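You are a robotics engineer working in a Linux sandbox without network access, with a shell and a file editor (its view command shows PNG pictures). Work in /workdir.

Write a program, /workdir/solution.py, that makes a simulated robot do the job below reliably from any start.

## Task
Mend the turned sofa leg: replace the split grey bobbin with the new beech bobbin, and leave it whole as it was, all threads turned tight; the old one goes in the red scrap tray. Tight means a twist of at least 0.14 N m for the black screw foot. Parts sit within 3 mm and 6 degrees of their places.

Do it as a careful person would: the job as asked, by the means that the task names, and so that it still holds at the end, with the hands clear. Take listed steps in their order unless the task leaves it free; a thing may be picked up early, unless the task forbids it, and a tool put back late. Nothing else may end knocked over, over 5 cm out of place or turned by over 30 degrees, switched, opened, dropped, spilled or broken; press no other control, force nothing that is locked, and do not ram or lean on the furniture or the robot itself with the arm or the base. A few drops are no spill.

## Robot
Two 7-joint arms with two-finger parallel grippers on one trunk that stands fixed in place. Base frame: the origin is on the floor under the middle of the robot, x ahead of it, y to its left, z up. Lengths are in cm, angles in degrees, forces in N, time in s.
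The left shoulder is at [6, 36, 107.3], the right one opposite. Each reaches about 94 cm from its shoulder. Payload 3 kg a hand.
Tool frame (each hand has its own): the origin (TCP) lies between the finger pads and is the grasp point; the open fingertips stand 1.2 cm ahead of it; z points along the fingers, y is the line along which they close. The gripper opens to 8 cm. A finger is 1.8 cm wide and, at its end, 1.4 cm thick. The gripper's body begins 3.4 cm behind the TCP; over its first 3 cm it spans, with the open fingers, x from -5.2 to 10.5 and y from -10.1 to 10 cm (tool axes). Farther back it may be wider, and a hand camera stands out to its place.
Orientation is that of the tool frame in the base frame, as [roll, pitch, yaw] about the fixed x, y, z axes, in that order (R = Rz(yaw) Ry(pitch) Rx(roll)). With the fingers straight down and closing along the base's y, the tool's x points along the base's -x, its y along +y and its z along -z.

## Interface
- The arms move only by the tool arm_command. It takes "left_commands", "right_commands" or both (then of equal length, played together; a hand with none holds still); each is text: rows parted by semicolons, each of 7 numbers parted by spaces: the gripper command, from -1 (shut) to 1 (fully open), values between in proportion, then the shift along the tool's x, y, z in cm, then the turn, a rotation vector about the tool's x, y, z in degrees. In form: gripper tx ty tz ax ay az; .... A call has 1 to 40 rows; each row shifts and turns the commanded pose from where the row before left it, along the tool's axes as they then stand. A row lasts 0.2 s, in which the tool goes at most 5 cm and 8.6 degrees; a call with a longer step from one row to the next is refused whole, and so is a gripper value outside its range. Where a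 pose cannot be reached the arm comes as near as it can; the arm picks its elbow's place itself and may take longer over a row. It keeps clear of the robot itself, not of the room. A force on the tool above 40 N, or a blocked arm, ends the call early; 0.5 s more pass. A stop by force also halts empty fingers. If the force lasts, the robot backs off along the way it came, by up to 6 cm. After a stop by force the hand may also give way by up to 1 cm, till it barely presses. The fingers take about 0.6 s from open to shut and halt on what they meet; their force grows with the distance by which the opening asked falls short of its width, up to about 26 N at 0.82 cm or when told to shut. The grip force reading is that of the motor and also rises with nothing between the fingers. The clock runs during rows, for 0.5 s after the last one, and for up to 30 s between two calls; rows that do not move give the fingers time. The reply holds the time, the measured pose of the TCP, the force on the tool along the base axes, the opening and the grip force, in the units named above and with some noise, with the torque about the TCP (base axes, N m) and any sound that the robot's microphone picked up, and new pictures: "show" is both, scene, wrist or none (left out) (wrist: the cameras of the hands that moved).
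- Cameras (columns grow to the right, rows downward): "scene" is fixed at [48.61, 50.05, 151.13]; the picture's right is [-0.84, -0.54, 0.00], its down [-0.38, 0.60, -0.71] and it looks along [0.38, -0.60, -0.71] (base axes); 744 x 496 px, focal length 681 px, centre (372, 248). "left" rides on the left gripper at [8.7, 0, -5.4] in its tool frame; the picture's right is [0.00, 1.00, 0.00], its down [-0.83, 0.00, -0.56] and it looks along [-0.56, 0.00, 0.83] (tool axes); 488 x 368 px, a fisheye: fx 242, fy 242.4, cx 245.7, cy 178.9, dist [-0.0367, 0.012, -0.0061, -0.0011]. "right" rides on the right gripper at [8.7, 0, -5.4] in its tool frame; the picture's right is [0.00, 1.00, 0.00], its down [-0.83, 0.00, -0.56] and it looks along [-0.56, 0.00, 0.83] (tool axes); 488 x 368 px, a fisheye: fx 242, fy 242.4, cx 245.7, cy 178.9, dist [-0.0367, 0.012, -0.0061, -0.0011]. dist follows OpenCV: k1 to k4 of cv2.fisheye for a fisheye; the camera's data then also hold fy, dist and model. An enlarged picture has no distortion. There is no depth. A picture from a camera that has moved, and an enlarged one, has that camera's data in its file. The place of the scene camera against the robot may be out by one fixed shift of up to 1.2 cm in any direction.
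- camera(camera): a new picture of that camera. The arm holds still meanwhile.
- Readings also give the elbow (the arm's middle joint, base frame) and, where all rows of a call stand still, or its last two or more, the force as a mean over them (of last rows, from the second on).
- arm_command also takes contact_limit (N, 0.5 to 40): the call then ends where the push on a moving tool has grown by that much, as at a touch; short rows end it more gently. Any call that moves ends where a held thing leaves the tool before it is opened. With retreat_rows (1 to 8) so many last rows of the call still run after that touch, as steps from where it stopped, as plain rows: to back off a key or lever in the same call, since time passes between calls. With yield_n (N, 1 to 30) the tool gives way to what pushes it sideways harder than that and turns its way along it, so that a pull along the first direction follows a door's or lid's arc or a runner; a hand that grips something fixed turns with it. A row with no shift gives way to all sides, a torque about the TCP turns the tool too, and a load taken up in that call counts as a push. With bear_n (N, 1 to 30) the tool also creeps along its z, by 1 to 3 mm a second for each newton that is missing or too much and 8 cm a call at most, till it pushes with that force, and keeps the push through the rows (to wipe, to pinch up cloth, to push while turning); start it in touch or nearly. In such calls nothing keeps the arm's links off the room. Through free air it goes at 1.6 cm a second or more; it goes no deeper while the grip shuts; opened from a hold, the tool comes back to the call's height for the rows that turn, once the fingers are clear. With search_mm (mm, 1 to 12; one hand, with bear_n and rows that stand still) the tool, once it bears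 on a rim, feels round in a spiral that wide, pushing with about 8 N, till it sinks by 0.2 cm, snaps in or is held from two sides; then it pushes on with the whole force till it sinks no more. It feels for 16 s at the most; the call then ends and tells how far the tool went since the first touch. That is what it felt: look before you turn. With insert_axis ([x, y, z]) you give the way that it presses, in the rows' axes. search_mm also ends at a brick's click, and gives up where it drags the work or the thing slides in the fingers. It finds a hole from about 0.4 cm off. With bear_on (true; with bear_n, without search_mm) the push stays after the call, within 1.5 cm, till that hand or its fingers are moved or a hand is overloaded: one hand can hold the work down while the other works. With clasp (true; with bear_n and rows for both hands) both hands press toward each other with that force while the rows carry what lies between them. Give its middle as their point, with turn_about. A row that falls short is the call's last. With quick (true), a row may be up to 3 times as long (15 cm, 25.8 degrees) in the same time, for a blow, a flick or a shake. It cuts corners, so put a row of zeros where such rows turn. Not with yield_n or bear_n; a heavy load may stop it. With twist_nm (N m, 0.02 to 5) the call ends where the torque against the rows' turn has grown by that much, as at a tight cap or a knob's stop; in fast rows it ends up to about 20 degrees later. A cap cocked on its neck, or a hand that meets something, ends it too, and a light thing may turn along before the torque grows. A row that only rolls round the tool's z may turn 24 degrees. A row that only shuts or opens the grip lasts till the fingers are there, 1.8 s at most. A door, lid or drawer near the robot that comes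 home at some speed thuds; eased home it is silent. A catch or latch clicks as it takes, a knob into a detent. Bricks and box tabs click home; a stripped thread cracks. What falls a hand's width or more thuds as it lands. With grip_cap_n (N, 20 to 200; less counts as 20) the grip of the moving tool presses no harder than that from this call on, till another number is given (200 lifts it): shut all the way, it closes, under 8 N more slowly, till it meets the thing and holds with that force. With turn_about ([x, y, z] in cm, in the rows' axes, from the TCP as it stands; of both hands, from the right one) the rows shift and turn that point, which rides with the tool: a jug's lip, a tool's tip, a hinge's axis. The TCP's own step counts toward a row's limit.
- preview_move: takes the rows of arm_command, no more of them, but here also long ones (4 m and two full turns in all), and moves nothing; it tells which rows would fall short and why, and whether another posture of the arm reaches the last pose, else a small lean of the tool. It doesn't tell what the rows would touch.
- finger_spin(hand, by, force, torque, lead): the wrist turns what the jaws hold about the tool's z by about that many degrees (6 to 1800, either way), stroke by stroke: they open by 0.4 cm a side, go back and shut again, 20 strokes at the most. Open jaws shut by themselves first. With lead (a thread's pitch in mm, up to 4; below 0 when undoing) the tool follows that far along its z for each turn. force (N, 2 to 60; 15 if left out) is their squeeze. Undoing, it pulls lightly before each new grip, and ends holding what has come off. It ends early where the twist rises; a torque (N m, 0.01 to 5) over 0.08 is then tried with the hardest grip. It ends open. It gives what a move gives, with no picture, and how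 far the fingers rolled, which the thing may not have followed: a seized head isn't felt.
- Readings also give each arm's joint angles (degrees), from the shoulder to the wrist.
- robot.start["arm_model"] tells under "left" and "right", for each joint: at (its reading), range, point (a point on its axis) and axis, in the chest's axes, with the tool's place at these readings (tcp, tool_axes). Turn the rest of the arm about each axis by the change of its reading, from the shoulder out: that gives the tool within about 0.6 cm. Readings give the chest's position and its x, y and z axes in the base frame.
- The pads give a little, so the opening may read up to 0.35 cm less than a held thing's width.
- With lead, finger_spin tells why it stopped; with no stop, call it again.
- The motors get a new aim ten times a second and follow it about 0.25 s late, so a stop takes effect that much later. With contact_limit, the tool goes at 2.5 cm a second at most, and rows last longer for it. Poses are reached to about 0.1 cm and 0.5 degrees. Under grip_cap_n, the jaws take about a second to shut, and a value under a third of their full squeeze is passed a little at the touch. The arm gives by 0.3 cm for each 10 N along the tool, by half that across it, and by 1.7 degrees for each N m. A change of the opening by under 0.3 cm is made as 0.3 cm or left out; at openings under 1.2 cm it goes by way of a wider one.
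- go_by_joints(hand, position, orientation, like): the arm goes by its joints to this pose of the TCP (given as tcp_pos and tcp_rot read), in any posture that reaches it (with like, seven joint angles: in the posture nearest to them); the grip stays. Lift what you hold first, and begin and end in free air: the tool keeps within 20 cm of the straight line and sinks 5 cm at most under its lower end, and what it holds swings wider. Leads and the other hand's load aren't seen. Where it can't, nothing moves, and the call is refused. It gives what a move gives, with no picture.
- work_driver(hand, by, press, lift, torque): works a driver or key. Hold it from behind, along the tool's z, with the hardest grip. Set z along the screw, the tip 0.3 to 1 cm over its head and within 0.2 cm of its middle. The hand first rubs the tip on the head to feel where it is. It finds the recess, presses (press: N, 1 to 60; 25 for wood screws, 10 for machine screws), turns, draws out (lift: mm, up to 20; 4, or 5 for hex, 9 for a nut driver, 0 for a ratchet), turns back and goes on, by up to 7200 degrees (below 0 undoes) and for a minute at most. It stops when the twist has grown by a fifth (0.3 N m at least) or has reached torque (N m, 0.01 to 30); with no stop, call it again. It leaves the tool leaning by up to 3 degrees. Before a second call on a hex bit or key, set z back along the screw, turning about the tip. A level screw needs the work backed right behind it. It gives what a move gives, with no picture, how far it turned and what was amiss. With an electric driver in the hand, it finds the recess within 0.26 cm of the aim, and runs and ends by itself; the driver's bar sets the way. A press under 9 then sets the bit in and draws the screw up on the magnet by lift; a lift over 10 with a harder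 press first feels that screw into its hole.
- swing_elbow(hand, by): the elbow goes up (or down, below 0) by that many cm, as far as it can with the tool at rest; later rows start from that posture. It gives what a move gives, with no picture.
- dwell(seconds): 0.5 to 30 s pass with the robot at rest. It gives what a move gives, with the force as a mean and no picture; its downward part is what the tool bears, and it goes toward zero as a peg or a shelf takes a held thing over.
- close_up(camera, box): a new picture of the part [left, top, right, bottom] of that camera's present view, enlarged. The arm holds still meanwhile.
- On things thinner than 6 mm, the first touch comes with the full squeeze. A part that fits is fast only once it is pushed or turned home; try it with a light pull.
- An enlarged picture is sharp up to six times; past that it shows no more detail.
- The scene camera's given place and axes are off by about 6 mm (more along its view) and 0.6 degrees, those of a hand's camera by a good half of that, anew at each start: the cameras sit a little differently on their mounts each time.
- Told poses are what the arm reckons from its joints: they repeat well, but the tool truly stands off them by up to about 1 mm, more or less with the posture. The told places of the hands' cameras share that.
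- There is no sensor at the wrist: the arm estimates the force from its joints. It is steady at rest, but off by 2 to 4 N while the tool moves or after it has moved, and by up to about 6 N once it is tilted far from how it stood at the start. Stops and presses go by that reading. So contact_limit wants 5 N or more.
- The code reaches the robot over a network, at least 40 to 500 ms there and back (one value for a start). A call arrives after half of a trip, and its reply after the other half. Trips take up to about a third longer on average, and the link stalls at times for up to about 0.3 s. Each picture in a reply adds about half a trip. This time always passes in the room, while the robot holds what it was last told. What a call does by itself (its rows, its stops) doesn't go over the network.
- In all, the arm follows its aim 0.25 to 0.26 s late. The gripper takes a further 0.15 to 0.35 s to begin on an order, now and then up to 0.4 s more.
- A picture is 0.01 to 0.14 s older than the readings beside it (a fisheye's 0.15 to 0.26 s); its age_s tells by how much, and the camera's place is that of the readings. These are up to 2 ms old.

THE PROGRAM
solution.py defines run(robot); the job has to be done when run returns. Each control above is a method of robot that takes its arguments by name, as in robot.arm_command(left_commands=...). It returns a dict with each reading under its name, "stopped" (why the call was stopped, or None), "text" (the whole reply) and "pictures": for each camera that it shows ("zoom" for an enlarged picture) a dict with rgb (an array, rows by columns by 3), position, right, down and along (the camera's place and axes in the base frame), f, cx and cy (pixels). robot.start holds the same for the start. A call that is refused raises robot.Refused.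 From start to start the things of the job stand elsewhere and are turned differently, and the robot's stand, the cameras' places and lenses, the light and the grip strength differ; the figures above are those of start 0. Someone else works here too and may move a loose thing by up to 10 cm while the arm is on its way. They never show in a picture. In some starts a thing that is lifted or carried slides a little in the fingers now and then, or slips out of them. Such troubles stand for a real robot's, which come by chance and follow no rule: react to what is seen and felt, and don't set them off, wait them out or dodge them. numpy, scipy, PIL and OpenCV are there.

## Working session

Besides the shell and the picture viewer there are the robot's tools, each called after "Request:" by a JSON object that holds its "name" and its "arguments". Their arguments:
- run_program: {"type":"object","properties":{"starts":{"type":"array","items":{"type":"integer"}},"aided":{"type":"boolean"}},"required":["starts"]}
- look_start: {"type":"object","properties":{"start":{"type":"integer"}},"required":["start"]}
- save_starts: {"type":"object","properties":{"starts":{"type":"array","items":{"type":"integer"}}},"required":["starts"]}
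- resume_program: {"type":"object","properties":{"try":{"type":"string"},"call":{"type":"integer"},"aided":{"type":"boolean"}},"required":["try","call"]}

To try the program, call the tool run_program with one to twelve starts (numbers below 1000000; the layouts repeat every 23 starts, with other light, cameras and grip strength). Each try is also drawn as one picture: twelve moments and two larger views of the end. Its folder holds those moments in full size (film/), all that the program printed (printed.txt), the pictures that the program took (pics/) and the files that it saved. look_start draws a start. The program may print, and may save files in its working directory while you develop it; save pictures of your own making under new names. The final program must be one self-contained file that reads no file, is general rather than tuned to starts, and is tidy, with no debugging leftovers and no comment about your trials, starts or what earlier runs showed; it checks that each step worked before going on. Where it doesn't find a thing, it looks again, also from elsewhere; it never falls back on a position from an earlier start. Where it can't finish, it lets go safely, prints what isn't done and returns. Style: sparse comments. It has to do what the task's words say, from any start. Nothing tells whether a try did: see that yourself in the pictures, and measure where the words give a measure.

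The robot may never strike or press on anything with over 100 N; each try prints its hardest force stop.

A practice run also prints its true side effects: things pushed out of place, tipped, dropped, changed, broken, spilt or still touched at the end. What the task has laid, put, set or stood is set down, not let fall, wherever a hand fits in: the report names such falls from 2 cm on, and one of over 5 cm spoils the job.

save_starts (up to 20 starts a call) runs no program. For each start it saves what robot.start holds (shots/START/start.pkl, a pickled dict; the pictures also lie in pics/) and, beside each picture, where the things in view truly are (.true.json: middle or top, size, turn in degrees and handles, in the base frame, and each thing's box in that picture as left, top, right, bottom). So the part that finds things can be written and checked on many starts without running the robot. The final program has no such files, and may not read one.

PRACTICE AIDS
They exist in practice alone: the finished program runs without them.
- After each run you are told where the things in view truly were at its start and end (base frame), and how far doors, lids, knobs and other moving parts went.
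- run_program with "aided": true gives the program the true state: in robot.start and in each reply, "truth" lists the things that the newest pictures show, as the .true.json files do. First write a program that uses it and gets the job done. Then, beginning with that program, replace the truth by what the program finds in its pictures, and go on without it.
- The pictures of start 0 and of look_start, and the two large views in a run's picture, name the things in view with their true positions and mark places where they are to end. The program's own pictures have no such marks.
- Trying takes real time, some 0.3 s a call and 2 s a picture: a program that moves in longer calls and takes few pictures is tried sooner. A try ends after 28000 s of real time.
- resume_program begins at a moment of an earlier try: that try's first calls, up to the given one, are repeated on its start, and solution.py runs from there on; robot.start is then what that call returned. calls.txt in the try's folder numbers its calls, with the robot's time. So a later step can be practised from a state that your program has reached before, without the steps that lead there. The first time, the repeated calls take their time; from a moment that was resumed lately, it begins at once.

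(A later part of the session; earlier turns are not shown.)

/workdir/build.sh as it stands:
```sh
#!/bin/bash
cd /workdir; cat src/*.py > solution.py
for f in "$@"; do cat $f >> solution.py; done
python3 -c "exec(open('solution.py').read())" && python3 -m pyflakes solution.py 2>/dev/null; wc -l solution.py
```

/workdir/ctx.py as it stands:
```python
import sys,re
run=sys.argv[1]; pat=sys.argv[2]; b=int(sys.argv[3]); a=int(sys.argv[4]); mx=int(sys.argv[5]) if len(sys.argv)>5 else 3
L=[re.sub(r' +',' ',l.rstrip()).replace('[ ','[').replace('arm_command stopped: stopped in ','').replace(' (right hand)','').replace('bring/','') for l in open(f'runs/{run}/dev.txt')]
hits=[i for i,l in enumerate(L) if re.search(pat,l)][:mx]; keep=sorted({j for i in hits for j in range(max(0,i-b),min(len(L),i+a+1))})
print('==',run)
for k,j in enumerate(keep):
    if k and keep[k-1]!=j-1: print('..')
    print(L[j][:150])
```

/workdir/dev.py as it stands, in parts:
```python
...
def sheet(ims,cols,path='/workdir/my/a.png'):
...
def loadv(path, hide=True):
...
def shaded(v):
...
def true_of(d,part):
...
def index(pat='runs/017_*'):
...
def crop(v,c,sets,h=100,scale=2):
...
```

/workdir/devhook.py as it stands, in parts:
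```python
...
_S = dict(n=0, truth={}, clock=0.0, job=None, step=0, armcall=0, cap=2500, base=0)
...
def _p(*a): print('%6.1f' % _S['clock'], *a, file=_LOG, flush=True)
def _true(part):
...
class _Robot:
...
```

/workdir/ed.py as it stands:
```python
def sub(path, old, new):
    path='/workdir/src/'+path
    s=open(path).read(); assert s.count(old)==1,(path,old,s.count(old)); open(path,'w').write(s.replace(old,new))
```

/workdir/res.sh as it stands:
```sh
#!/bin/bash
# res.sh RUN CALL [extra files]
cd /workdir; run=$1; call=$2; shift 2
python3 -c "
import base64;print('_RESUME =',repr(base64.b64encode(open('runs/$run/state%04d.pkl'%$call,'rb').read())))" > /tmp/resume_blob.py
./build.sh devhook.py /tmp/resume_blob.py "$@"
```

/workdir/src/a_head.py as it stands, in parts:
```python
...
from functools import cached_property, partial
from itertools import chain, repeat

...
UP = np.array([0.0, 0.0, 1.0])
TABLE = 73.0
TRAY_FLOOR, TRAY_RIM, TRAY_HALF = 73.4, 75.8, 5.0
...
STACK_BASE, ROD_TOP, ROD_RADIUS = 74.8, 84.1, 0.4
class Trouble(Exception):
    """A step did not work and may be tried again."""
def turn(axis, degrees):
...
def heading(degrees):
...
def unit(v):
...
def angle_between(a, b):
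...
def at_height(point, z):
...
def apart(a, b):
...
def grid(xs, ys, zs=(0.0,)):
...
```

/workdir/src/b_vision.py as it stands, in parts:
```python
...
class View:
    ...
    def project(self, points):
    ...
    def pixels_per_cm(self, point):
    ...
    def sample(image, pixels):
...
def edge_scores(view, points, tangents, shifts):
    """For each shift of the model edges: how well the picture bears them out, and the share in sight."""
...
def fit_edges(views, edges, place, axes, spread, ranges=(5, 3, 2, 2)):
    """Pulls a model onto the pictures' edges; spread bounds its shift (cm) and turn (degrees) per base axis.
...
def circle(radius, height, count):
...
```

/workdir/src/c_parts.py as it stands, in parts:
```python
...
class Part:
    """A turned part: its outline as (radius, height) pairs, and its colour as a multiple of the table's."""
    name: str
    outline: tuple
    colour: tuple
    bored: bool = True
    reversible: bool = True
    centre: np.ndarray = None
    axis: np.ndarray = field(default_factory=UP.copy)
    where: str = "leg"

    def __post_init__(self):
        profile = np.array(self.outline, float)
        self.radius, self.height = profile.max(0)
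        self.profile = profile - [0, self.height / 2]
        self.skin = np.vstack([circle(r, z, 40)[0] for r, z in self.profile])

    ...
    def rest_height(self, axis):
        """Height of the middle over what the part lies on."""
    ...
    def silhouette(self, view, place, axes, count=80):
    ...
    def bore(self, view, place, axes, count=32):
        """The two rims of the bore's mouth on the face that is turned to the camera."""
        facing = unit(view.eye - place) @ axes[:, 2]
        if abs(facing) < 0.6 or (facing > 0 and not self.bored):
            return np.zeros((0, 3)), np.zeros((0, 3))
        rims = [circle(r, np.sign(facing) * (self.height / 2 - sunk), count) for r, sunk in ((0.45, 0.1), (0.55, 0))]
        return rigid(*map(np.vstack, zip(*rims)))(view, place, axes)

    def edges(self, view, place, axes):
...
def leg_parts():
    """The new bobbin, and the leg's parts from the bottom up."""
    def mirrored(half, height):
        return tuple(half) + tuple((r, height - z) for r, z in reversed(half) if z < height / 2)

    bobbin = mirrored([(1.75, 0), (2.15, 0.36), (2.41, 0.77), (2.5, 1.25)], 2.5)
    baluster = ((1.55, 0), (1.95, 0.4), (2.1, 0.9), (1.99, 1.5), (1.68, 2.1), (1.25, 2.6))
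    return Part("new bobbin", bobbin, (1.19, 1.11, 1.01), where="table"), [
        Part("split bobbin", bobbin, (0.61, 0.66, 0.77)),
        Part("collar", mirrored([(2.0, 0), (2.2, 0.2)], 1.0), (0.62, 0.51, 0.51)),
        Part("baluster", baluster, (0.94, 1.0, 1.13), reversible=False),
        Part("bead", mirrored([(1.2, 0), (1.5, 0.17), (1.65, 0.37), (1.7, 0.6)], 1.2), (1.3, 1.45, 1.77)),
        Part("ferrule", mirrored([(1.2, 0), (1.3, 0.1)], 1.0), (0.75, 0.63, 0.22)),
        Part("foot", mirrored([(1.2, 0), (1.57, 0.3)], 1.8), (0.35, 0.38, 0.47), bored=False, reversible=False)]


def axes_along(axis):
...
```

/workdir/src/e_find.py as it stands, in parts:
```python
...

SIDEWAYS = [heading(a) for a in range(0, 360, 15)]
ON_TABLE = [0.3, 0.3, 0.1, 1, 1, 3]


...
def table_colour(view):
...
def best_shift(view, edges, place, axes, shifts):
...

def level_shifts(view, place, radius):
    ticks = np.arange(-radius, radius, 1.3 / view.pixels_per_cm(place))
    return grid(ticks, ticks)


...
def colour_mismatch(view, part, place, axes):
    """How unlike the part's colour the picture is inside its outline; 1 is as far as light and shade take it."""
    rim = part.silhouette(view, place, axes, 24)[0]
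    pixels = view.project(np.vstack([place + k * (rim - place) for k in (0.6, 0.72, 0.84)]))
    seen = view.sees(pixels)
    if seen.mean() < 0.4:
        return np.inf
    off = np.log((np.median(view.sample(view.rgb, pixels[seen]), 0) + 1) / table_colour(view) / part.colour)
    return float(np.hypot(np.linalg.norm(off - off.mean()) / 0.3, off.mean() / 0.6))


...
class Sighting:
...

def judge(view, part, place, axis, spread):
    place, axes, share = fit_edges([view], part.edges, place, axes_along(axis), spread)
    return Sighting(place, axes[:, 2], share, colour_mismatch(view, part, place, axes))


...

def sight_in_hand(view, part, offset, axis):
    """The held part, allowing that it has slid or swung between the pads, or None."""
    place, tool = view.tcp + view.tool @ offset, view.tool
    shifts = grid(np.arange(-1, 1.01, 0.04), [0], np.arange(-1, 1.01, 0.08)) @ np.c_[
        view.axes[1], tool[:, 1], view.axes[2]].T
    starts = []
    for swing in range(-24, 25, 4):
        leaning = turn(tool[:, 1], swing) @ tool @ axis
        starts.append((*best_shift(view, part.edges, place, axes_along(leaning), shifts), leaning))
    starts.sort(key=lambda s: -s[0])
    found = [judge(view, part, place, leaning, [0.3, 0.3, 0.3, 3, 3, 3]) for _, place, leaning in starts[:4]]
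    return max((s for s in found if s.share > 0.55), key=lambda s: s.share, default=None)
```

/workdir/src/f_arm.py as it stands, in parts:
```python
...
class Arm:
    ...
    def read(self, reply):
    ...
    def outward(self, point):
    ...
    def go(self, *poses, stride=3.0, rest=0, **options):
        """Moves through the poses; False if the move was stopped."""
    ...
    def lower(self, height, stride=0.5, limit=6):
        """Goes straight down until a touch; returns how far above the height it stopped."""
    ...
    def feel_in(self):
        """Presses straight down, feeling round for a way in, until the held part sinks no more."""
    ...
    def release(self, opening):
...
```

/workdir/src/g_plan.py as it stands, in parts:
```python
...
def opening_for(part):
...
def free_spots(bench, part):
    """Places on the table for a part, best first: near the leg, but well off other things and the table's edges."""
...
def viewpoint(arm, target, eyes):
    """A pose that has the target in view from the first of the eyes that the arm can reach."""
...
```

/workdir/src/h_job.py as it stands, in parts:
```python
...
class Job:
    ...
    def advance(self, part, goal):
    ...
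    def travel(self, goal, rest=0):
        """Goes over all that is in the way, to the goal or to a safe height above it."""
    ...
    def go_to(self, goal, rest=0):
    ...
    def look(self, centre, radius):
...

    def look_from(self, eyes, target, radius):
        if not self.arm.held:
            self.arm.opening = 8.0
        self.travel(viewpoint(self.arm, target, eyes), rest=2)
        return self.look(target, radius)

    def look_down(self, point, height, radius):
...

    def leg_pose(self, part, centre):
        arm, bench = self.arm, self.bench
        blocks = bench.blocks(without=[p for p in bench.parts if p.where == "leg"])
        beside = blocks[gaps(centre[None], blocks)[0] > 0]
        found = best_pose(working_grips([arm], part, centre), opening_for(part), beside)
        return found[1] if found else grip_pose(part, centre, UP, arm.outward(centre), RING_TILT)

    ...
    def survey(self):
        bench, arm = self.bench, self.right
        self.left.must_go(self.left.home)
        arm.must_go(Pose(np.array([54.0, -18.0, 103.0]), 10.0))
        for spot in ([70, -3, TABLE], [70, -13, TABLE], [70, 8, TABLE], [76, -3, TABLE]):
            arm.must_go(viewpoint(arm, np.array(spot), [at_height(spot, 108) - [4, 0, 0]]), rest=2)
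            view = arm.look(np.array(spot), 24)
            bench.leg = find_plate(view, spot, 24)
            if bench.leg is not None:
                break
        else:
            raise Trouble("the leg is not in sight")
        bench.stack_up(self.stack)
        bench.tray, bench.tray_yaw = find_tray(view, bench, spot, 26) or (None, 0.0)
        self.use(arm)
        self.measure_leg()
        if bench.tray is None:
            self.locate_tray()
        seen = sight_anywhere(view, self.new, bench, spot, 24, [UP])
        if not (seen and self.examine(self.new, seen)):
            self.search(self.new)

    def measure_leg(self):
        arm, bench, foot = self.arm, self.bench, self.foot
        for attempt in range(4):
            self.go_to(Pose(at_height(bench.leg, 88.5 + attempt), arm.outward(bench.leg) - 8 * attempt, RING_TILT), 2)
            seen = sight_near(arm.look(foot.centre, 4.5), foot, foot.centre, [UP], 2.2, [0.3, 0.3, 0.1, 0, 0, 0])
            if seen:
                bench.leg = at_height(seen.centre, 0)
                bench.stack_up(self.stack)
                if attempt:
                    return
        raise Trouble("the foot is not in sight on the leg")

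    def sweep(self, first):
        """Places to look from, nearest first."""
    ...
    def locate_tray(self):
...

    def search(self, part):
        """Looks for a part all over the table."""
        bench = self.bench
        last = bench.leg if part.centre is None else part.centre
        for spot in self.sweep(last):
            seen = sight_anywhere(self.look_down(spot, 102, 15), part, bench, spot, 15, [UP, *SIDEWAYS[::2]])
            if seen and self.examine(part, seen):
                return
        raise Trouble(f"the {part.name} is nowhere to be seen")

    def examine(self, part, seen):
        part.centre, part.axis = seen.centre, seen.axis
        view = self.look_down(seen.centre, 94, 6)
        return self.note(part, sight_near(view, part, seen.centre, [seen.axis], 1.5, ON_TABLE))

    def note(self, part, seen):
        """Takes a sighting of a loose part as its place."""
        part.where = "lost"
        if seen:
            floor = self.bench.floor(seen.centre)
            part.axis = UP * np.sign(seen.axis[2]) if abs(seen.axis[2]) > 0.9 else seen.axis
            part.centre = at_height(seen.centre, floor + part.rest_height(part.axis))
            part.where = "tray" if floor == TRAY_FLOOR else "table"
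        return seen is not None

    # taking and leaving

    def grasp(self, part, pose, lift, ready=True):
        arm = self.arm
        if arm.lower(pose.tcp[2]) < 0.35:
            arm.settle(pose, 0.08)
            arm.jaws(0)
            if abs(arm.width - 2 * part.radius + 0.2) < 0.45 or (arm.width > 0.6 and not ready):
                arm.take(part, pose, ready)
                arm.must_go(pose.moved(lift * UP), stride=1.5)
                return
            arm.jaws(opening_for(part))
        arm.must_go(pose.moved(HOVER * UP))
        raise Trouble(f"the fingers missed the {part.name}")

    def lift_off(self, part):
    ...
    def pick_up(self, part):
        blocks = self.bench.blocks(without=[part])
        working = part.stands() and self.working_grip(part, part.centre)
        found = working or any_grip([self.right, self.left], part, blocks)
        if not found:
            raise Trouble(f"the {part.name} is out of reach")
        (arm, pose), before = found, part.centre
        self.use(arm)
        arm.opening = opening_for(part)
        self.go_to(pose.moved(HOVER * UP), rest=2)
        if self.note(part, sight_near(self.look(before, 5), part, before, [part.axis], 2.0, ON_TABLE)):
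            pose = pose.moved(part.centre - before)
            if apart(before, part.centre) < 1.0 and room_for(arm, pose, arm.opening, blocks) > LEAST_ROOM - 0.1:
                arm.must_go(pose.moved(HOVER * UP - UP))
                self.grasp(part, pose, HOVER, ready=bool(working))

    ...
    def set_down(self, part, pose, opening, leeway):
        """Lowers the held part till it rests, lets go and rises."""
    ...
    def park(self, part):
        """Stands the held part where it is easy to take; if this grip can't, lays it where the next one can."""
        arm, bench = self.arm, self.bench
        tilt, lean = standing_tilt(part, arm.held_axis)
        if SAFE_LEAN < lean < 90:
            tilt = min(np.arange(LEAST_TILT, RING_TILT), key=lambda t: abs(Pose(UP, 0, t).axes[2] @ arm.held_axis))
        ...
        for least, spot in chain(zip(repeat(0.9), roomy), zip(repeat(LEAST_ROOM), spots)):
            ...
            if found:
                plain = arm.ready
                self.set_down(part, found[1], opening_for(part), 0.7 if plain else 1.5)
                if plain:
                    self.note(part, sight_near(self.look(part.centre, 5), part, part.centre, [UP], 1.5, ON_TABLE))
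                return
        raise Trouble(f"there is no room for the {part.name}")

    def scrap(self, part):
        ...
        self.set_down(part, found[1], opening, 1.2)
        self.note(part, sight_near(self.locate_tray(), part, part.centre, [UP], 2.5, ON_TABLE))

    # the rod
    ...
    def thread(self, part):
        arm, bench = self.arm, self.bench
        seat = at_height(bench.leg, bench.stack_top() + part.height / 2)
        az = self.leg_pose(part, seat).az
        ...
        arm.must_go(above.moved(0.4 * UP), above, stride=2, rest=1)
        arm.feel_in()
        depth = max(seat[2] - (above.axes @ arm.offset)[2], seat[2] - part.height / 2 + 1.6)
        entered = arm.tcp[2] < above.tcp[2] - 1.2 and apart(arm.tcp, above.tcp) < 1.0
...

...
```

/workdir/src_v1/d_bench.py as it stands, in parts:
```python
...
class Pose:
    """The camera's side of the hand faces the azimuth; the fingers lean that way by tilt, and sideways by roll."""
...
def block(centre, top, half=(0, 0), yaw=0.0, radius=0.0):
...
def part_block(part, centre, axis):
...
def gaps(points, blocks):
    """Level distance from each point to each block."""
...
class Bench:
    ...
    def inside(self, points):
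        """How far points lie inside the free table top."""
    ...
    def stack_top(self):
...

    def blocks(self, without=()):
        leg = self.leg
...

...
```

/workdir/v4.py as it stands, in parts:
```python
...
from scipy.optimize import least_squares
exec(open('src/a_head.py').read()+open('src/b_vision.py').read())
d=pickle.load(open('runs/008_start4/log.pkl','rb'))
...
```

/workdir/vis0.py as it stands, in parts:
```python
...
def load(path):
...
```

```bash
cd /workdir && python3 ctx.py 021_start2 "any_grip" 2 26 1; for s in 2 16; do grep -E "stopped|touch|TROUBLE|sound" runs/021_start$s/dev.txt | cut -c1-140; done; cat my/cov1.txt my/cov2.txt
```

```text
== 021_start2
 224.1 STATE 115 new bobbin table leg
 224.1 pick_up new bobbin right call 116
 224.1 any_grip ('left', 'bite 0.21', 'room 0.36', 'lean', (np.float64(24.0), np.float64(8.90076943084321)))
 248.5 view 13 pick_up/use/calibrate call 119
 248.5 camera_mount (array([8.58, 0.18, -5.28]), 0.99)
 252.5 view 14 pick_up/look call 122
 252.5 sight_near new bobbin [84.17 0.88 74.28] ax[0.02 -0. 1. ] share 0.94 mis 0.20 err [-0.03 -0.02 0.08] tilt 0 0.8s
 254.2 grasp new bobbin [84.4 0.98 75.36] az-22 t24 r-9 left call 123
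 259.8 -> None w 4.81 [84.45 0.94 79.57]
 259.8 STATE 127 new bobbin hand leg
 259.8 park new bobbin left call 127
 259.8 set_down new bobbin [65.16 18.42 75.63] az-17 t24 r0 left call 127
 269.4 -> None w 6.31 [65.07 18.43 79.83]
 269.4 STATE 132 new bobbin lost leg
 269.4 search new bobbin left call 132
 273.1 view 15 search/look_down/look_from/look call 135
 273.1 sight_anywhere new bobbin [64.84 18.58 74.3 ] ax[0.03 -0. 1. ] share 0.77 mis 0.42 err [-0.16 0.08 0.1 ] tilt 0 7.9s
 282.8 view 16 search/examine/look_down/look_from/look call 137
 282.8 sight_near new bobbin [64.91 18.51 74.23] ax[0. -0.01 1. ] share 0.83 mis 0.17 err [-0.09 0.01 0.03] tilt 0 0.4s
 282.8 STATE 136 new bobbin table leg
 282.8 pick_up new bobbin left call 137
 294.2 view 17 pick_up/look call 141
 294.2 sight_near new bobbin [65. 18.48 74.32] ax[0.01 -0. 1. ] share 0.86 mis 0.21 err [-0. -0.02 0.12] tilt 0 0.8s
 296.1 grasp new bobbin [64.9 18.45 74.7 ] az19 t40 r0 right call 142
 303.1 -> None w 4.85 [64.86 18.37 78.7 ]
 303.1 STATE 147 new bobbin hand leg
 303.1 thread new bobbin right call 147
 307.2 view 18 thread/check_hold call 150
 307.2 sight_in_hand new bobbin [73.7 0.04 86.43] ax[-0.01 -0.01 1. ] share 0.80 mis 0.24 err [0. -0.06 0.03] tilt 0 0.4s
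 350.2    call 167 arm_command stopped:  (right hand): it sank and bears again, or is held from two [76.4, 1.38, 78.97]
 350.2    call 167 the right tool went since the first touch: [-0.09, -0.13, -6.51]
 385.6    call 184 arm_command stopped:  (right hand): it sank and bears again, or is held from two [76.34, 1.34, 79.92]
 385.6    call 184 the right tool went since the first touch: [-0.13, -0.08, -0.04]
 424.2    call 200 arm_command stopped:  (left hand): it sank and bears again, or is held from two  [76.33, 1.59, 82.55]
 424.2    call 200 the left tool went since the first touch: [0.0, 0.09, 0.0]
 459.1    call 216 arm_command stopped:  (right hand): it sank and bears again, or is held from two [76.3, 1.43, 83.78]
 459.1    call 216 the right tool went since the first touch: [-0.05, 0.03, -0.01]
 482.0    call 235 arm_command stopped:  (right hand): the force on the tool changed by as much as  [76.48, 1.44, 85.31]
 484.3    call 237 arm_command stopped:  (right hand): the force on the tool changed by as much as  [76.48, 1.44, 85.32]
 581.0    call 266 finger_spin stopped:  wrist rose to the torque asked for [76.56, 1.46, 84.67]
 352.2    call 168 arm_command stopped:  (right hand): it sank and bears again, or is held from two [76.57, 1.55, 78.92]
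 352.2    call 168 the right tool went since the first touch: [0.09, 0.07, -0.08]
 386.4    call 183 arm_command stopped:  (left hand): it sank and bears again, or is held from two  [76.34, 1.5, 79.97]
 386.4    call 183 the left tool went since the first touch: [-0.07, 0.0, -0.02]
 431.2    call 200 arm_command stopped:  (right hand): it sank and bears again, or is held from two [76.16, 1.26, 82.51]
 431.2    call 200 the right tool went since the first touch: [-0.26, -0.19, -0.06]
 456.7    call 216 arm_command stopped:  (right hand): it sank and bears again, or is held from two [76.46, 1.41, 83.75]
 456.7    call 216 the right tool went since the first touch: [0.04, -0.04, -0.02]
 478.4    call 234 arm_command stopped:  (right hand): the force on the tool changed by as much as  [76.53, 1.52, 85.35]
 480.6    call 236 arm_command stopped:  (right hand): the force on the tool changed by as much as  [76.53, 1.52, 85.35]
 568.3    call 258 finger_spin stopped:  wrist rose to the torque asked for [76.47, 1.4, 84.56]
85.7 -18 work     |-14 work     |-10 work     | -6 r0.96/0.60| -3 r0.35/0.44|  0 l0.35/0.27|  3 l0.74/0.60|  6 l1.20/0.60| 10 work     | 14 work     | 20 l0.37/0.25
84 -18 work     |-14 work     |-10 work     | -6 r1.14/0.60| -3 r0.37/0.45|  0 l0.35/0.33|  3 l0.57/0.61|  6 l1.20/0.60| 10 work     | 14 work     | 20 l0.67/0.60
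82.4 -18 work     |-14 work     |-10 work     | -6 r1.19/0.60| -3 r0.36/0.45|  0 l0.36/-0.63|  3 l0.55/0.60|  6 l1.20/0.61| 10 work     | 14 work     | 20 work     
85.7 -18 work     |-14 work     |-10 work     | -6 r1.20/0.62| -3 r0.77/0.61|  0 r0.44/0.60|  3 r0.64/0.60|  6 r0.78/0.60| 10 work     | 14 work     | 20 l0.35/0.08
84 -18 work     |-14 work     |-10 work     | -6 r1.20/0.62| -3 r0.76/0.60|  0 r0.67/0.60|  3 r0.61/0.60|  6 r0.98/0.60| 10 work     | 14 work     | 20 l0.42/0.60
82.4 -18 work     |-14 work     |-10 work     | -6 r1.20/0.62| -3 r0.79/0.60|  0 r0.36/0.47|  3 r0.54/0.60|  6 r1.00/0.60| 10 work     | 14 work     | 20 work     
```

```bash
cd /workdir && python3 - <<'EOF'
from ed import sub
sub('h_job.py','''        arm.feel_in()
''','''        if arm.lower(above.tcp[2] - 1.5, stride=0.2) > 0.15:
            arm.feel_in()
''')
EOF
grep STATE runs/021_start16/dev.txt | sed -n '10,18p'
cat > sc1.py <<'EOF'
def _scenario(job, seed):
    rng = np.random.default_rng(seed); b = job.bench
    P = {p.name: p for p in b.parts}
    for name in ('baluster', 'foot', 'ferrule', 'collar', 'bead'):
        part = P[name]; _S['tag'] = None
        try:
            while part.where != 'hand': job.advance(part, 'leg')
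            arm = job.arm
            spot = [s for s in free_spots(b, part) if apart(s, arm.shoulder) < 71][0]
            tilt = 50 if part is job.foot else -22
            job.go_to(Pose(at_height(spot, rng.uniform(78, 82)), arm.outward(spot) + arm.sign * (55 if tilt > 0 else rng.uniform(0, 60)), tilt))
            arm.release(7.0); arm.go(arm.pose, rest=10)
            _S['tag'] = (name, 'far'); job.look_down(spot, 102, 15)
            t = _true(part); _p('DROPPED', name, spot, t)
            if t is None or t[0][2] < 72: continue
            c = t[0]; part.centre = c; part.axis = heading(0); part.where = 'table'
            _S['tag'] = (name, 'top'); job.look_down(c, 94, 6)
            for a in (0, 90, 180, 270):
                _S['tag'] = (name, a); job.look_from([c + 20 * (0.66 * heading(a + 20) + 0.75 * UP)], c, 6)
        except Trouble as e: _p('SC TROUBLE', e)
def run(robot):
    _scenario(Job(_Robot(robot)), 1)
EOF
```

```text
 190.2 STATE 101 collar hand table
 198.0 STATE 105 split bobbin leg tray
 207.8 STATE 110 split bobbin hand tray
 223.2 STATE 118 new bobbin table leg
 259.6 STATE 129 new bobbin hand leg
 269.2 STATE 134 new bobbin lost leg
 283.0 STATE 138 new bobbin table leg
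 301.8 STATE 148 new bobbin hand leg
 324.2 STATE 156 collar table leg
```

```bash
cd /workdir && ./res.sh 021_start16 156 sc1.py
```

```text
1434 solution.py
```

Request:
{"name": "resume_program", "arguments": {"try": "021_start16", "call": 156, "aided": true}}

```text
start 16: the program ran to its end; ended at 527 s after 124 calls; force stops 0; side effects: none; picture: runs/022_start16/film.png
truly, at the start (base frame, cm): new beech bobbin middle [83.8, 3.9, 74.2], turned -29.0 degrees; dark leg collar middle [76.5, 1.5, 77.8], turned -90.0 degrees; grey leg baluster middle [76.5, 1.5, 79.6], turned -90.0 degrees; white leg bead middle [76.5, 1.5, 81.5], turned -90.0 degrees; brass leg ferrule middle [76.5, 1.5, 82.6], turned -90.0 degrees; black screw foot middle [76.5, 1.5, 84.1], turned -90.0 degrees; split grey bobbin middle [76.5, 1.5, 76.0], turned -90.0 degrees; scrap tray top [81.5, -13.6, 73.4], turned -92.0 degrees; green velvet swatch middle [64.0, 28.8, 74.4], turned -90.0 degrees; teal corduroy swatch middle [62.0, 36.4, 74.4], turned -90.0 degrees; brass post cap middle [60.0, 42.8, 73.6], turned -90.0 degrees; ribbed card rest middle [72.0, 32.6, 73.6], turned -90.0 degrees; brass post cap middle [60.0, 47.6, 73.6], turned -90.0 degrees; red canvas swatch middle [78.0, 28.8, 74.4], turned -90.0 degrees; blue twill swatch middle [78.2, 36.4, 74.4], turned -90.0 degrees; pink linen swatch middle [63.3, 54.0, 74.4], turned -90.0 degrees
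truly, at the end (base frame, cm): new beech bobbin middle [76.5, 1.5, 76.0], turned -48.0 degrees; dark leg collar middle [58.9, -4.2, 73.5], turned -125.0 degrees; grey leg baluster middle [69.9, 9.8, 74.3], turned 60.0 degrees; white leg bead middle [61.5, -11.7, 73.6], turned -1.0 degrees; brass leg ferrule middle [64.7, 1.0, 73.5], turned -165.0 degrees; black screw foot middle [72.3, -12.0, 74.6], turned 35.0 degrees; split grey bobbin middle [81.6, -13.5, 74.6], turned -160.0 degrees; scrap tray top [81.5, -13.6, 73.4], turned -92.0 degrees; red scrap tray middle [81.5, -13.6, 74.4], turned -92.0 degrees; teal corduroy swatch middle [62.0, 36.4, 74.4], turned -90.0 degrees; brass post cap middle [60.0, 42.8, 73.6], turned -90.0 degrees; brass post cap middle [60.0, 47.6, 73.6], turned -90.0 degrees; green velvet swatch middle [64.0, 28.8, 74.4], turned -90.0 degrees; pink linen swatch middle [63.3, 54.0, 74.4], turned -90.0 degrees; sofa leg leaflet middle [99.2, 1.5, 86.3], turned -90.0 degrees; ribbed card rest middle [72.0, 32.6, 73.6], turned -90.0 degrees
```

```bash
cd /workdir && grep -E "DROPPED|TROUBLE|sound" runs/022_start16/dev.txt | cut -c1-140; cat > t15.py <<'EOF'
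from dev import *
import sys
ims=[]
for path,who in index(sys.argv[1]):
    d,v,b=loadv(path)
    if d.get('tag') and d['tag'][0] in sys.argv[2:] and d['tag'][1]!='far':
        part=[p for p in b.parts if p.name==d['tag'][0]][0]
        t=true_of(d,part); c=d['centre'] if t is None else t[0]
        im=crop(v,c,[],110,1); im=np.ascontiguousarray(im); cv2.putText(im,'%s %.0f'%(d['tag'][1],angle_between(v.eye-c,UP)),(3,14),0,.5,(255,255,0),1); ims.append(im)
sheet(ims,5)
EOF
python3 t15.py 'runs/022_*' baluster foot
```

```text
 353.0 DROPPED baluster [73.99 17.   73.  ] (array([70.8,  9.9, 74.7]), 156)
 397.0 DROPPED foot [ 70.99 -11.5   73.  ] (array([ 72.3, -12. ,  74.6]), 90)
 443.4 DROPPED ferrule [67.99 -2.5  73.  ] (array([64.7,  1. , 73.5]), 180)
 477.2 DROPPED collar [64.99 -7.   73.  ] (array([58.9, -4.2, 73.5]), 0)
 512.8 DROPPED bead [66.49 -7.   73.  ] (array([ 61.5, -11.7,  73.6]), 180)
```

View /workdir/my/a.png

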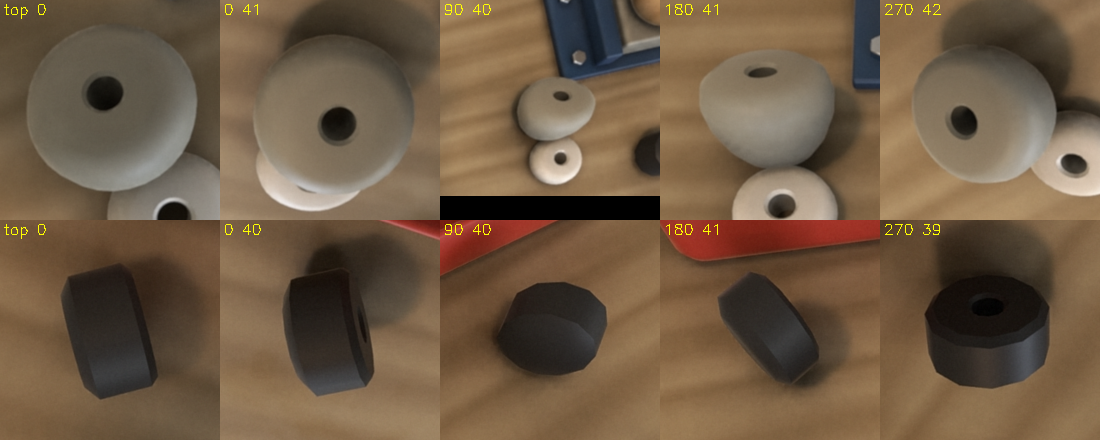

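```bash
cd /workdir && cat > t16.py <<'EOF'
from dev import *
V={}
for path,who in index('runs/022_*'):
    d,v,b=loadv(path)
    if d.get('tag') and d['tag'][0]=='foot' and d['tag'][1]!='far': V[d['tag'][1]]=v
foot=b.parts[-1]; c=np.array([72.3,-12,74.57]); best=None
for a in range(0,360,15):
    s,p=best_shift(V['top'],foot.edges,c,axes_along(heading(a)),level_shifts(V['top'],c,.6))
    if best is None or s>best[0]: best=(s,p,a)
p,ax,sh=fit_edges(list(V.values()),foot.silhouette,best[1],axes_along(heading(best[2])),[.5,.5,.5,10,10,10],(8,5,3,2)); print(p,ax[:,2],sh)
ims=[]
for k,v in V.items():
    v.rgb=255*(v.rgb/255)**0.55
    ims.append(crop(v,p,[foot.silhouette(v,p,ax,50)[0]],190,2.4))
sheet(ims[:3]+ims[4:],4)
v=V['top']; 
print(v.pixels_per_cm(p))
EOF
python3 t16.py
```

```text
[ 72.28 -11.96  74.62] [ 0.58 -0.82 -0.01] 0.6925
40.51633219005526
```

View /workdir/my/a.png

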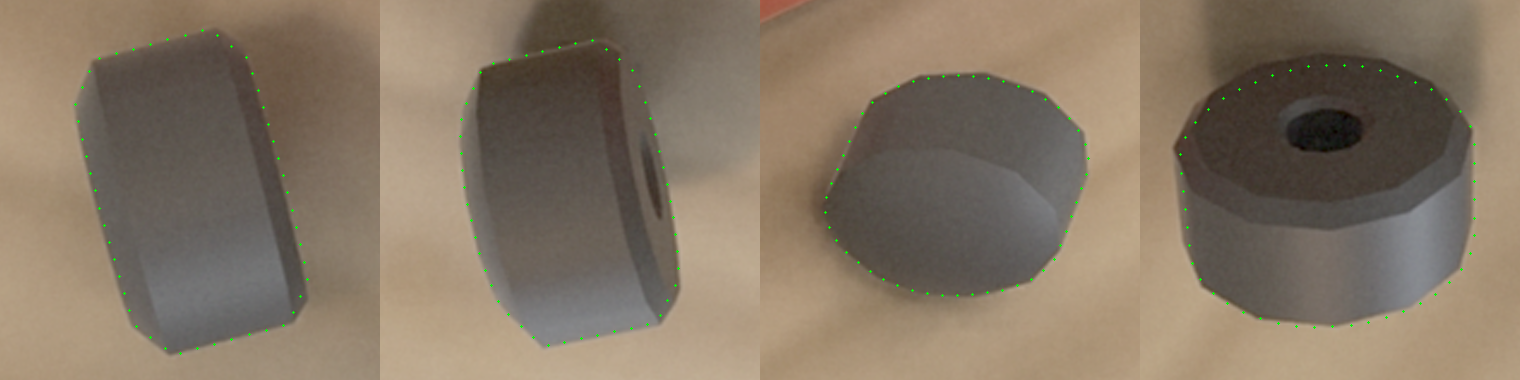

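```bash
cd /workdir && python3 - <<'EOF'
from ed import sub
sub('c_parts.py','mirrored([(1.2, 0), (1.57, 0.3)], 1.8)','foot')
sub('c_parts.py','''    return Part("new bobbin"''','''    foot = ((1.37, 0), (1.57, 0.2), (1.57, 1.5), (1.17, 1.8))
    return Part("new bobbin"''')
sub('c_parts.py','if abs(facing) < 0.6 or (facing > 0 and not self.bored):','if abs(facing) < 0.6 or not self.bored:')
s=open('src/e_find.py').read()
a=s.index('def judge('); b=s.index('def sight_in_hand')
s=s[:a]+'''def judge(views, part, place, axis, spread, ranges=(5, 3, 2, 2)):
    place, axes, share = fit_edges(views, part.edges, place, axes_along(axis), spread, ranges)
    return Sighting(place, axes[:, 2], share, min(colour_mismatch(view, part, place, axes) for view in views))


def convincing(sightings, share=0.6):
    good = [s for s in sightings if s.share > share and s.mismatch < 1]
    return max(good, key=lambda s: s.merit, default=None)


def sight_near(view, part, centre, radius, spread=(0.3, 0.3, 0.1, 1, 1, 3)):
    """The part within a small radius of where it is thought to be, and turned as thought, or None."""
    place = best_shift(view, part.edges, centre, axes_along(part.axis), level_shifts(view, centre, radius))[1]
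    return convincing([judge([view], part, place, part.axis, spread)])


def sight_anywhere(view, part, bench, centre, radius, stances):
    """What looks most like the part on the table within the radius, or None."""
    busy = sum(np.linalg.norm(s, axis=-1) ** 2 for s in view.slopes) > 0.025 ** 2
    window = int(2.3 * part.radius * view.pixels_per_cm(at_height(centre, TABLE)))
    busy = cv2.boxFilter(busy * view.open, -1, (window, window), normalize=False) / window
    others = np.array([part_block(p, p.centre, p.axis) for p in bench.parts if p is not part
                       and p.where in ("table", "tray") and p.centre is not None] + [block(bench.leg, 0, radius=1)])
    ticks, starts = np.arange(-radius + 3, radius, 6.0), []
    for tile in at_height(centre, TABLE + 1) + grid(ticks, ticks):
        shifts = level_shifts(view, tile, 3, 1.8)
        shifts = shifts[(view.sample(busy, view.project(tile + shifts)) > 3) & (bench.inside(tile + shifts) > -3)
                        & (gaps(tile + shifts, others).min(1) > -0.5)]
        for axis in stances if len(shifts) else ():
            place = at_height(tile, TABLE + part.rest_height(axis))
            points, tangents = part.edges(view, place, axes_along(axis))
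            scores = edge_scores(view, points[::2], tangents[::2], shifts)[0]
            starts.append((scores.max(), place + shifts[scores.argmax()], axis))
    starts.sort(key=lambda s: -s[0])
    return convincing([judge([view], part, place, axis, LOOSELY) for _, place, axis in starts[:50]], 0.55)


def shows_hole(view, part, centre, end):
    """Whether the face at that end of the part has a dark hole in its middle."""
    hole, face = (np.median(view.sample(view.rgb, view.project(centre + ring[0] @ axes_along(end).T)))
                  for ring in (circle(0.2, part.height / 2 - 0.1, 16), circle(0.85, part.height / 2, 16)))
    return hole < 0.75 * face


def sight_closely(views, part, centre, floor):
    """The part about a point, whichever way it lies, from close pictures of it, or None."""
    shifts, starts = level_shifts(views[0], centre, 1.3, 2.0), []
    for axis in STANCES if part.reversible else np.vstack([STANCES, -STANCES]):
        place = at_height(centre, floor + part.rest_height(axis))
        scores, places = zip(*(best_shift(view, part.edges, place, axes_along(axis), shifts) for view in views))
        starts.append((sum(scores) + 0.1 * (abs(axis[2]) == 1), places[0], axis))
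    starts.sort(key=lambda s: -s[0])
    seen = convincing([judge(views, part, place, axis, LOOSELY, (8, 5, 3, 2, 2)) for _, place, axis in starts[:12]])
    if seen and not part.bored:
        view, end = max(product(views, (seen.axis, -seen.axis)), key=lambda o: unit(o[0].eye - seen.centre) @ o[1])
        seen.axis = -end if shows_hole(view, part, seen.centre, end) else end
    return seen


'''+s[b:]
s=s.replace('judge(view, part, place, leaning,','judge([view], part, place, leaning,')
s=s.replace('''SIDEWAYS = [heading(a) for a in range(0, 360, 15)]
ON_TABLE = [0.3, 0.3, 0.1, 1, 1, 3]
''','''STANCES = np.array([turn(heading(yaw), lean) @ UP for lean, span, count in
                    ((0, 360, 1), (22, 360, 6), (45, 360, 10), (68, 360, 15), (90, 180, 9))
                    for yaw in np.arange(count) * span / count])
MAIN_STANCES = [UP, *(heading(yaw) for yaw in range(0, 180, 30))]
LOOSELY = (0.3, 0.3, 0.3, 8, 8, 8)
''')
s=s.replace('''def level_shifts(view, place, radius):
    ticks = np.arange(-radius, radius, 1.3 / view.pixels_per_cm(place))''','''def level_shifts(view, place, radius, pixels=1.3):
    ticks = np.arange(-radius, radius, pixels / view.pixels_per_cm(place))''')
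open('src/e_find.py','w').write(s)
sub('a_head.py','import chain, repeat','import chain, product, repeat')
EOF
cat > t17.py <<'EOF'
from dev import *
import sys
V={}
for path,who in index(sys.argv[1]):
    d,v,b=loadv(path)
    if d.get('tag'): V.setdefault((path.split('/')[1],d['tag'][0]),{})[d['tag'][1]]=(d,v,b)
def show(s,t): return 'None' if s is None else 'err %s tilt %.0f/%d head %.0f share %.2f mis %.2f'%(s.centre-t[0],angle_between(s.axis,UP),t[1],np.degrees(np.arctan2(s.axis[1],s.axis[0])),s.share,s.mismatch)
for (run,name),W in V.items():
    if 'top' not in W: continue
    d,v,b=W['far']; part=[p for p in b.parts if p.name==name][0]; t=true_of(W['top'][0],part)
    t0=time.time(); s=sight_anywhere(v,part,b,d['centre'],15,MAIN_STANCES); print(name,'far',show(s,t),'%.1fs'%(time.time()-t0))
    c=t[0]+[.3,-.3,0]; t0=time.time()
    print('   top',show(sight_closely([W['top'][1]],part,c,TABLE),t),'%.1fs'%(time.time()-t0))
    if part.reversible: continue
    for a in (0,90,180,270): print('   ',a,show(sight_closely([W['top'][1],W[a][1]],part,c,TABLE),t))
EOF
python3 t17.py 'runs/022_*'
```

```text
baluster far err [0.32 0.34 0.58] tilt 72/156 head 57 share 0.86 mis 0.35 2.8s
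   top err [-0.01 -0.05  0.02] tilt 159/156 head -178 share 0.78 mis 0.07 3.5s
    0 err [-0.01 -0.05 -0.03] tilt 157/156 head -176 share 0.71 mis 0.05
    90 err [-0.03 -0.05 -0.06] tilt 157/156 head -178 share 0.78 mis 0.07
    180 err [-0.02 -0.04 -0.05] tilt 157/156 head 180 share 0.68 mis 0.05
    270 err [-0.01 -0.06  0.03] tilt 157/156 head -173 share 0.77 mis 0.07
foot far err [-0.06 -0.   -0.35] tilt 90/90 head 125 share 1.00 mis 0.13 2.6s
   top err [-0.05  0.06 -0.04] tilt 90/90 head -55 share 0.99 mis 0.28 2.9s
    0 err [-0.04  0.05  0.03] tilt 90/90 head -56 share 0.96 mis 0.26
    90 err [-0.04  0.06 -0.01] tilt 90/90 head 125 share 0.96 mis 0.28
    180 err [-0.04  0.06 -0.03] tilt 90/90 head 125 share 0.93 mis 0.27
    270 err [ 0.05  0.07 -0.15] tilt 92/90 head 124 share 0.76 mis 0.26
ferrule far None 2.1s
   top err [-0.07  0.01 -0.1 ] tilt 5/180 head 14 share 0.97 mis 0.68 1.5s
collar far err [-0.06  0.06 -0.02] tilt 13/0 head -138 share 0.76 mis 0.37 2.3s
   top err [-0.06  0.07  0.02] tilt 2/0 head -8 share 0.95 mis 0.23 1.7s
bead far err [-0.02  0.05  0.1 ] tilt 4/180 head -124 share 0.80 mis 0.15 3.0s
   top err [-0.01  0.03  0.02] tilt 1/180 head -9 share 0.98 mis 0.12 2.0s
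```

```bash
cd /workdir && cat > t18.py <<'EOF'
from dev import *
import dev
for path,who in index('runs/022_*'):
    d,v,b=loadv(path)
    if d.get('tag')==('ferrule','far'): break
part=b.parts[5]; t=true_of(d,part); print(t,v.pixels_per_cm(t[0]))
p=best_shift(v,part.edges,t[0],axes_along(UP),level_shifts(v,t[0],.5)); s=judge([v],part,p[1],UP,LOOSELY); print(p[0],s)
print([(q.name,q.where,q.centre) for q in b.parts])
print(table_colour(v), v.sample(v.rgb,v.project(t[0]+circle(.9,.5,8)[0])))
cv2.imwrite('my/a.png',cv2.resize(shaded(v),None,fx=1.6,fy=1.6)[...,::-1])
EOF
python3 t18.py
```

```text
(array([64.7,  1. , 73.5]), 180) 14.144819355192068
0.7939275339687 Sighting(centre=array([64.51,  1.09, 73.01]), axis=array([ 0.08, -0.03,  1.  ]), share=0.7083333333333334, mismatch=1.3882344548232204)
[('new bobbin', 'leg', array([76.49,  1.5 , 76.05])), ('split bobbin', 'tray', array([ 81.57, -13.48,  74.65])), ('collar', 'table', array([60.5, -2.4, 73.5])), ('baluster', 'table', array([70.8,  9.9, 74.7])), ('bead', 'table', array([67.96,  9.66, 73.6 ])), ('ferrule', 'lost', array([67.07, -2.56, 81.28])), ('foot', 'table', array([ 72.3, -12. ,  74.6]))]
[131. 103.  71.] [[196.38 133.    33.88]
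 [205.38 139.22  34.  ]
 [219.03 150.97  38.12]
 [222.   155.85  43.88]
 [216.73 149.73  37.84]
 [204.91 139.91  36.05]
 [194.14 131.22  33.54]
 [188.59 127.25  30.81]]
```

View /workdir/my/a.png

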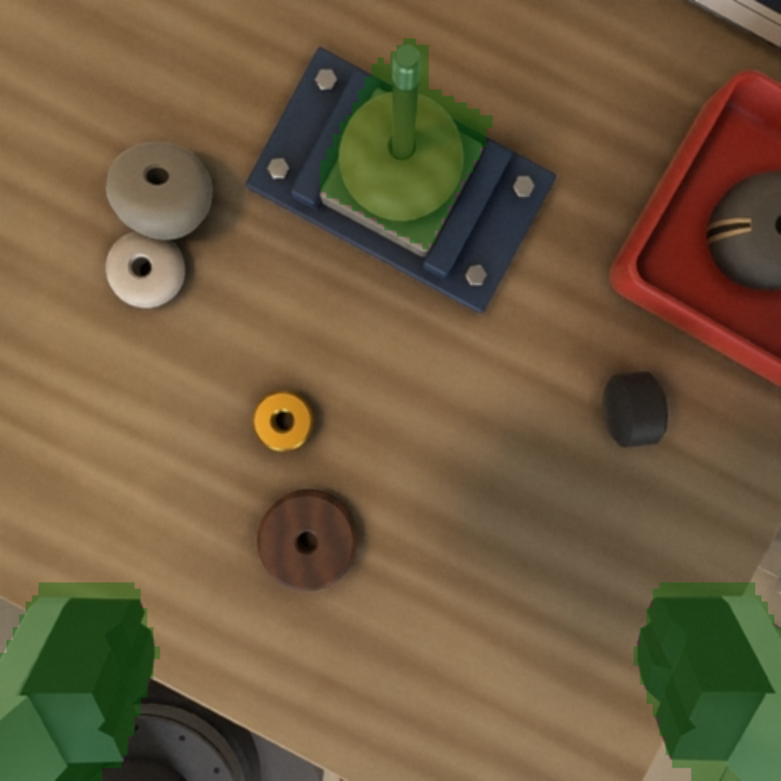

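```bash
cd /workdir && cat > t19.py <<'EOF'
from dev import *
M={}
for path,who in index('runs/017_*')+index('runs/02[12]_*'):
    if not who.endswith('look'): continue
    d=pickle.load(open(path,'rb'))
    if d['radius']>7: continue
    d,v,b=loadv(path)
    for part in b.parts:
        t=true_of(d,part)
        if t is None or t[0][2]>75 or apart(t[0],d['centre'])>1.5 or t[1] not in (0,180): continue
        M.setdefault(part.name,[]).append(colour_mismatch(v,part,t[0],axes_along(UP)))
for k,m in M.items(): print(k,len(m),np.percentile(m,[50,90]),np.sort(m)[-5:])
EOF
python3 t19.py
```

```text
new bobbin 34 [0.1  0.18] [0.18 0.18 0.2  0.21 0.23]
foot 23 [0.22 0.29] [0.26 0.27 0.3  0.31 0.4 ]
ferrule 56 [0.25 0.75] [0.76 0.85 0.95 1.08 1.14]
bead 33 [0.08 0.14] [0.14 0.14 0.16 0.18 0.26]
baluster 26 [0.12 0.22] [0.2  0.22 0.23 0.23 0.26]
collar 33 [0.18 0.37] [0.34 0.37 0.38 0.4  0.65]
```

```bash
cd /workdir && python3 - <<'EOF'
from ed import sub
sub('c_parts.py','''    reversible: bool = True
''','''    reversible: bool = True
    gloss: float = 1.0
''')
sub('c_parts.py','(0.75, 0.63, 0.22))','(0.75, 0.63, 0.22), gloss=3.5)')
sub('e_find.py','off.mean() / 0.6))','off.mean() / 0.6)) / part.gloss')
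sub('h_job.py','''        if not (seen and self.examine(self.new, seen)):''','''        if not (seen and self.examine(self.new, seen.centre)):''')
sub('h_job.py','''foot, foot.centre, [UP], 2.2, [0.3, 0.3, 0.1, 0, 0, 0])''','''foot, foot.centre, 2.2, (0.3, 0.3, 0.1, 0, 0, 0))''')
s=open('src/h_job.py').read()
a=s.index('    def search('); b=s.index('    # taking and leaving')
s=s[:a]+'''    def search(self, part):
        """Looks for a part on the rod and all over the table."""
        bench = self.bench
        last = bench.leg if part.centre is None else part.centre
        if self.is_on_rod(part):
            part.where, part.centre, part.axis = "leg", bench.seat(part), UP
            return
        for spot in self.sweep(last):
            seen = sight_anywhere(self.look_down(spot, 102, 15), part, bench, spot, 15, MAIN_STANCES)
            if seen and self.examine(part, seen.centre):
                return
        raise Trouble(f"the {part.name} is nowhere to be seen")

    def is_on_rod(self, part):
        seat = self.bench.seat(part)
        if self.bench.stack_top() + part.height > ROD_TOP + 1.5:
            return False
        self.aim_camera(slant_eyes(seat, self.arm.outward(seat) + np.array([180, 150, 210, 120, 240])), seat)
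        seen = sight_near(self.arm.look(seat, 6), replace(part, axis=UP), seat, 0.3, (0.15, 0.15, 0.15, 0, 0, 0))
        return seen is not None and seen.mismatch < 0.7

    def examine(self, part, centre):
        """Looks closely how a part lies: from above and, unless that tells all, along its axis."""
        leg, floor = self.bench.leg, self.bench.floor(centre)
        views = [self.look_down(centre, 94, 7)]
        seen = sight_closely(views, part, centre, floor)
        if seen and not (part.reversible and abs(seen.axis[2]) > 0.97):
            level = np.degrees(np.arctan2(seen.axis[1], seen.axis[0]))
            bearings = level + np.array([0, 180, 25, 205, -25, 155, 90, 270])
            self.aim_camera(slant_eyes(centre, [b for b in bearings if apart(centre + 6 * heading(b), leg) > 5]), centre)
            seen = sight_closely([*views, self.look(centre, 7)], part, seen.centre, floor)
        return self.note(part, seen)

    def note(self, part, seen):
        """Takes a sighting of a loose part as its place."""
        part.where = "lost"
        if seen:
            floor = self.bench.floor(seen.centre)
            axis = -seen.axis if part.reversible and seen.axis[2] < 0 else seen.axis
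            part.axis = UP * np.sign(axis[2]) if abs(axis[2]) > 0.97 else axis
            part.centre = at_height(seen.centre, floor + part.rest_height(part.axis))
            part.where = "tray" if floor == TRAY_FLOOR else "table"
        return seen is not None

    def look_round(self):
        """Makes sure of all that is loose."""
        self.locate_tray()
        for part in self.bench.parts:
            if part.where == "table" and not self.examine(part, part.centre):
                self.search(part)

'''+s[b:]
a=s.index('    def look_from('); b=s.index('    def leg_pose')
s=s[:a]+'''    def aim_camera(self, eyes, target):
        if not self.arm.held:
            self.arm.opening = 8.0
        self.travel(viewpoint(self.arm, target, eyes), rest=2)

    def look_down(self, point, height, radius):
        target, outward = at_height(point, TABLE + 1), heading(self.arm.outward(point))
        self.aim_camera([at_height(point, height) + shift * outward for shift in (0, -3, 3, -6, 6, -10, 10, -15)], target)
        return self.look(target, radius)

'''+s[b:]
s=s.replace('part, before, [part.axis], 2.0, ON_TABLE)','part, before, 2.0)')
s=s.replace('part, part.centre, [UP], 1.5, ON_TABLE)','part, part.centre, 1.5)')
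s=s.replace('''        self.note(part, sight_near(self.locate_tray(), part, part.centre, [UP], 2.5, ON_TABLE))
''','''        self.locate_tray()
        self.examine(part, part.centre)
''')
s=s.replace('''                plain = arm.ready
                self.set_down(part, found[1], opening_for(part), 0.7 if plain else 1.5)
                if plain:
                    self.note(part, sight_near(self.look(part.centre, 5), part, part.centre, 1.5))
                return
''','''                plain = arm.ready
                self.set_down(part, found[1], opening_for(part), 0.7 if plain else 1.5)
                if not (plain and self.note(part, sight_near(self.look(part.centre, 5), part, part.centre, 1.5))):
                    self.examine(part, part.centre)
                return
''')
s=s.replace('seat = at_height(bench.leg, bench.stack_top() + part.height / 2)','seat = bench.seat(part)')
open('src/h_job.py','w').write(s)
sub('d_bench.py','''    def blocks(self''','''    def seat(self, part):
        """Where the middle of a part comes to rest when it is let down onto the rod."""
        return at_height(self.leg, (self.stack_top() if part.bored else ROD_TOP - 0.15) + part.height / 2)

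    def blocks(self''')
s=open('src/g_plan.py').read()
s+='''

def slant_eyes(target, bearings):
    return [target + 13 * heading(bearing) + 15 * UP for bearing in bearings]
'''
open('src/g_plan.py','w').write(s)
EOF
cat > sc2.py <<'EOF'
SEED, NAMES_ = 2, ('baluster', 'foot') * 3
def _scenario(job, seed):
    rng = np.random.default_rng(seed); b = job.bench
    P = {p.name: p for p in b.parts}
    def fetch(part):
        for _ in range(14):
            try:
                if part.where == 'hand' and job.arm.ready: return True
                job.advance(part, 'leg')
            except Trouble as e: _p('SC TROUBLE', e)
    for name in NAMES_:
        part = P[name]
        if not fetch(part): _p('SC FAILED', name); continue
        arm = job.arm
        spots = [s for s in free_spots(b, part) if apart(s, arm.shoulder) < 71][:40]; spot = spots[rng.integers(len(spots))]
        tilt = 50 if part is job.foot else -22
        job.go_to(Pose(at_height(spot, rng.uniform(78, 83)), arm.outward(spot) + arm.sign * (55 if tilt > 0 else rng.uniform(0, 200)), tilt))
        arm.release(7.0); arm.go(arm.pose, rest=5)
        _p('DROPPED', name, spot)
        if fetch(part):
            job.go_to(replace(job.arm.pose), rest=1); job.arm.look(job.arm.tcp, 4); _p('SC RECOVERED', name, _true(part)); job.park(part)
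        else: _p('SC FAILED', name)
def run(robot):
    _S['cap'] = 4000; _scenario(Job(_Robot(robot)), SEED)
EOF
./res.sh 021_start16 156 sc2.py
```

```text
1493 solution.py
```

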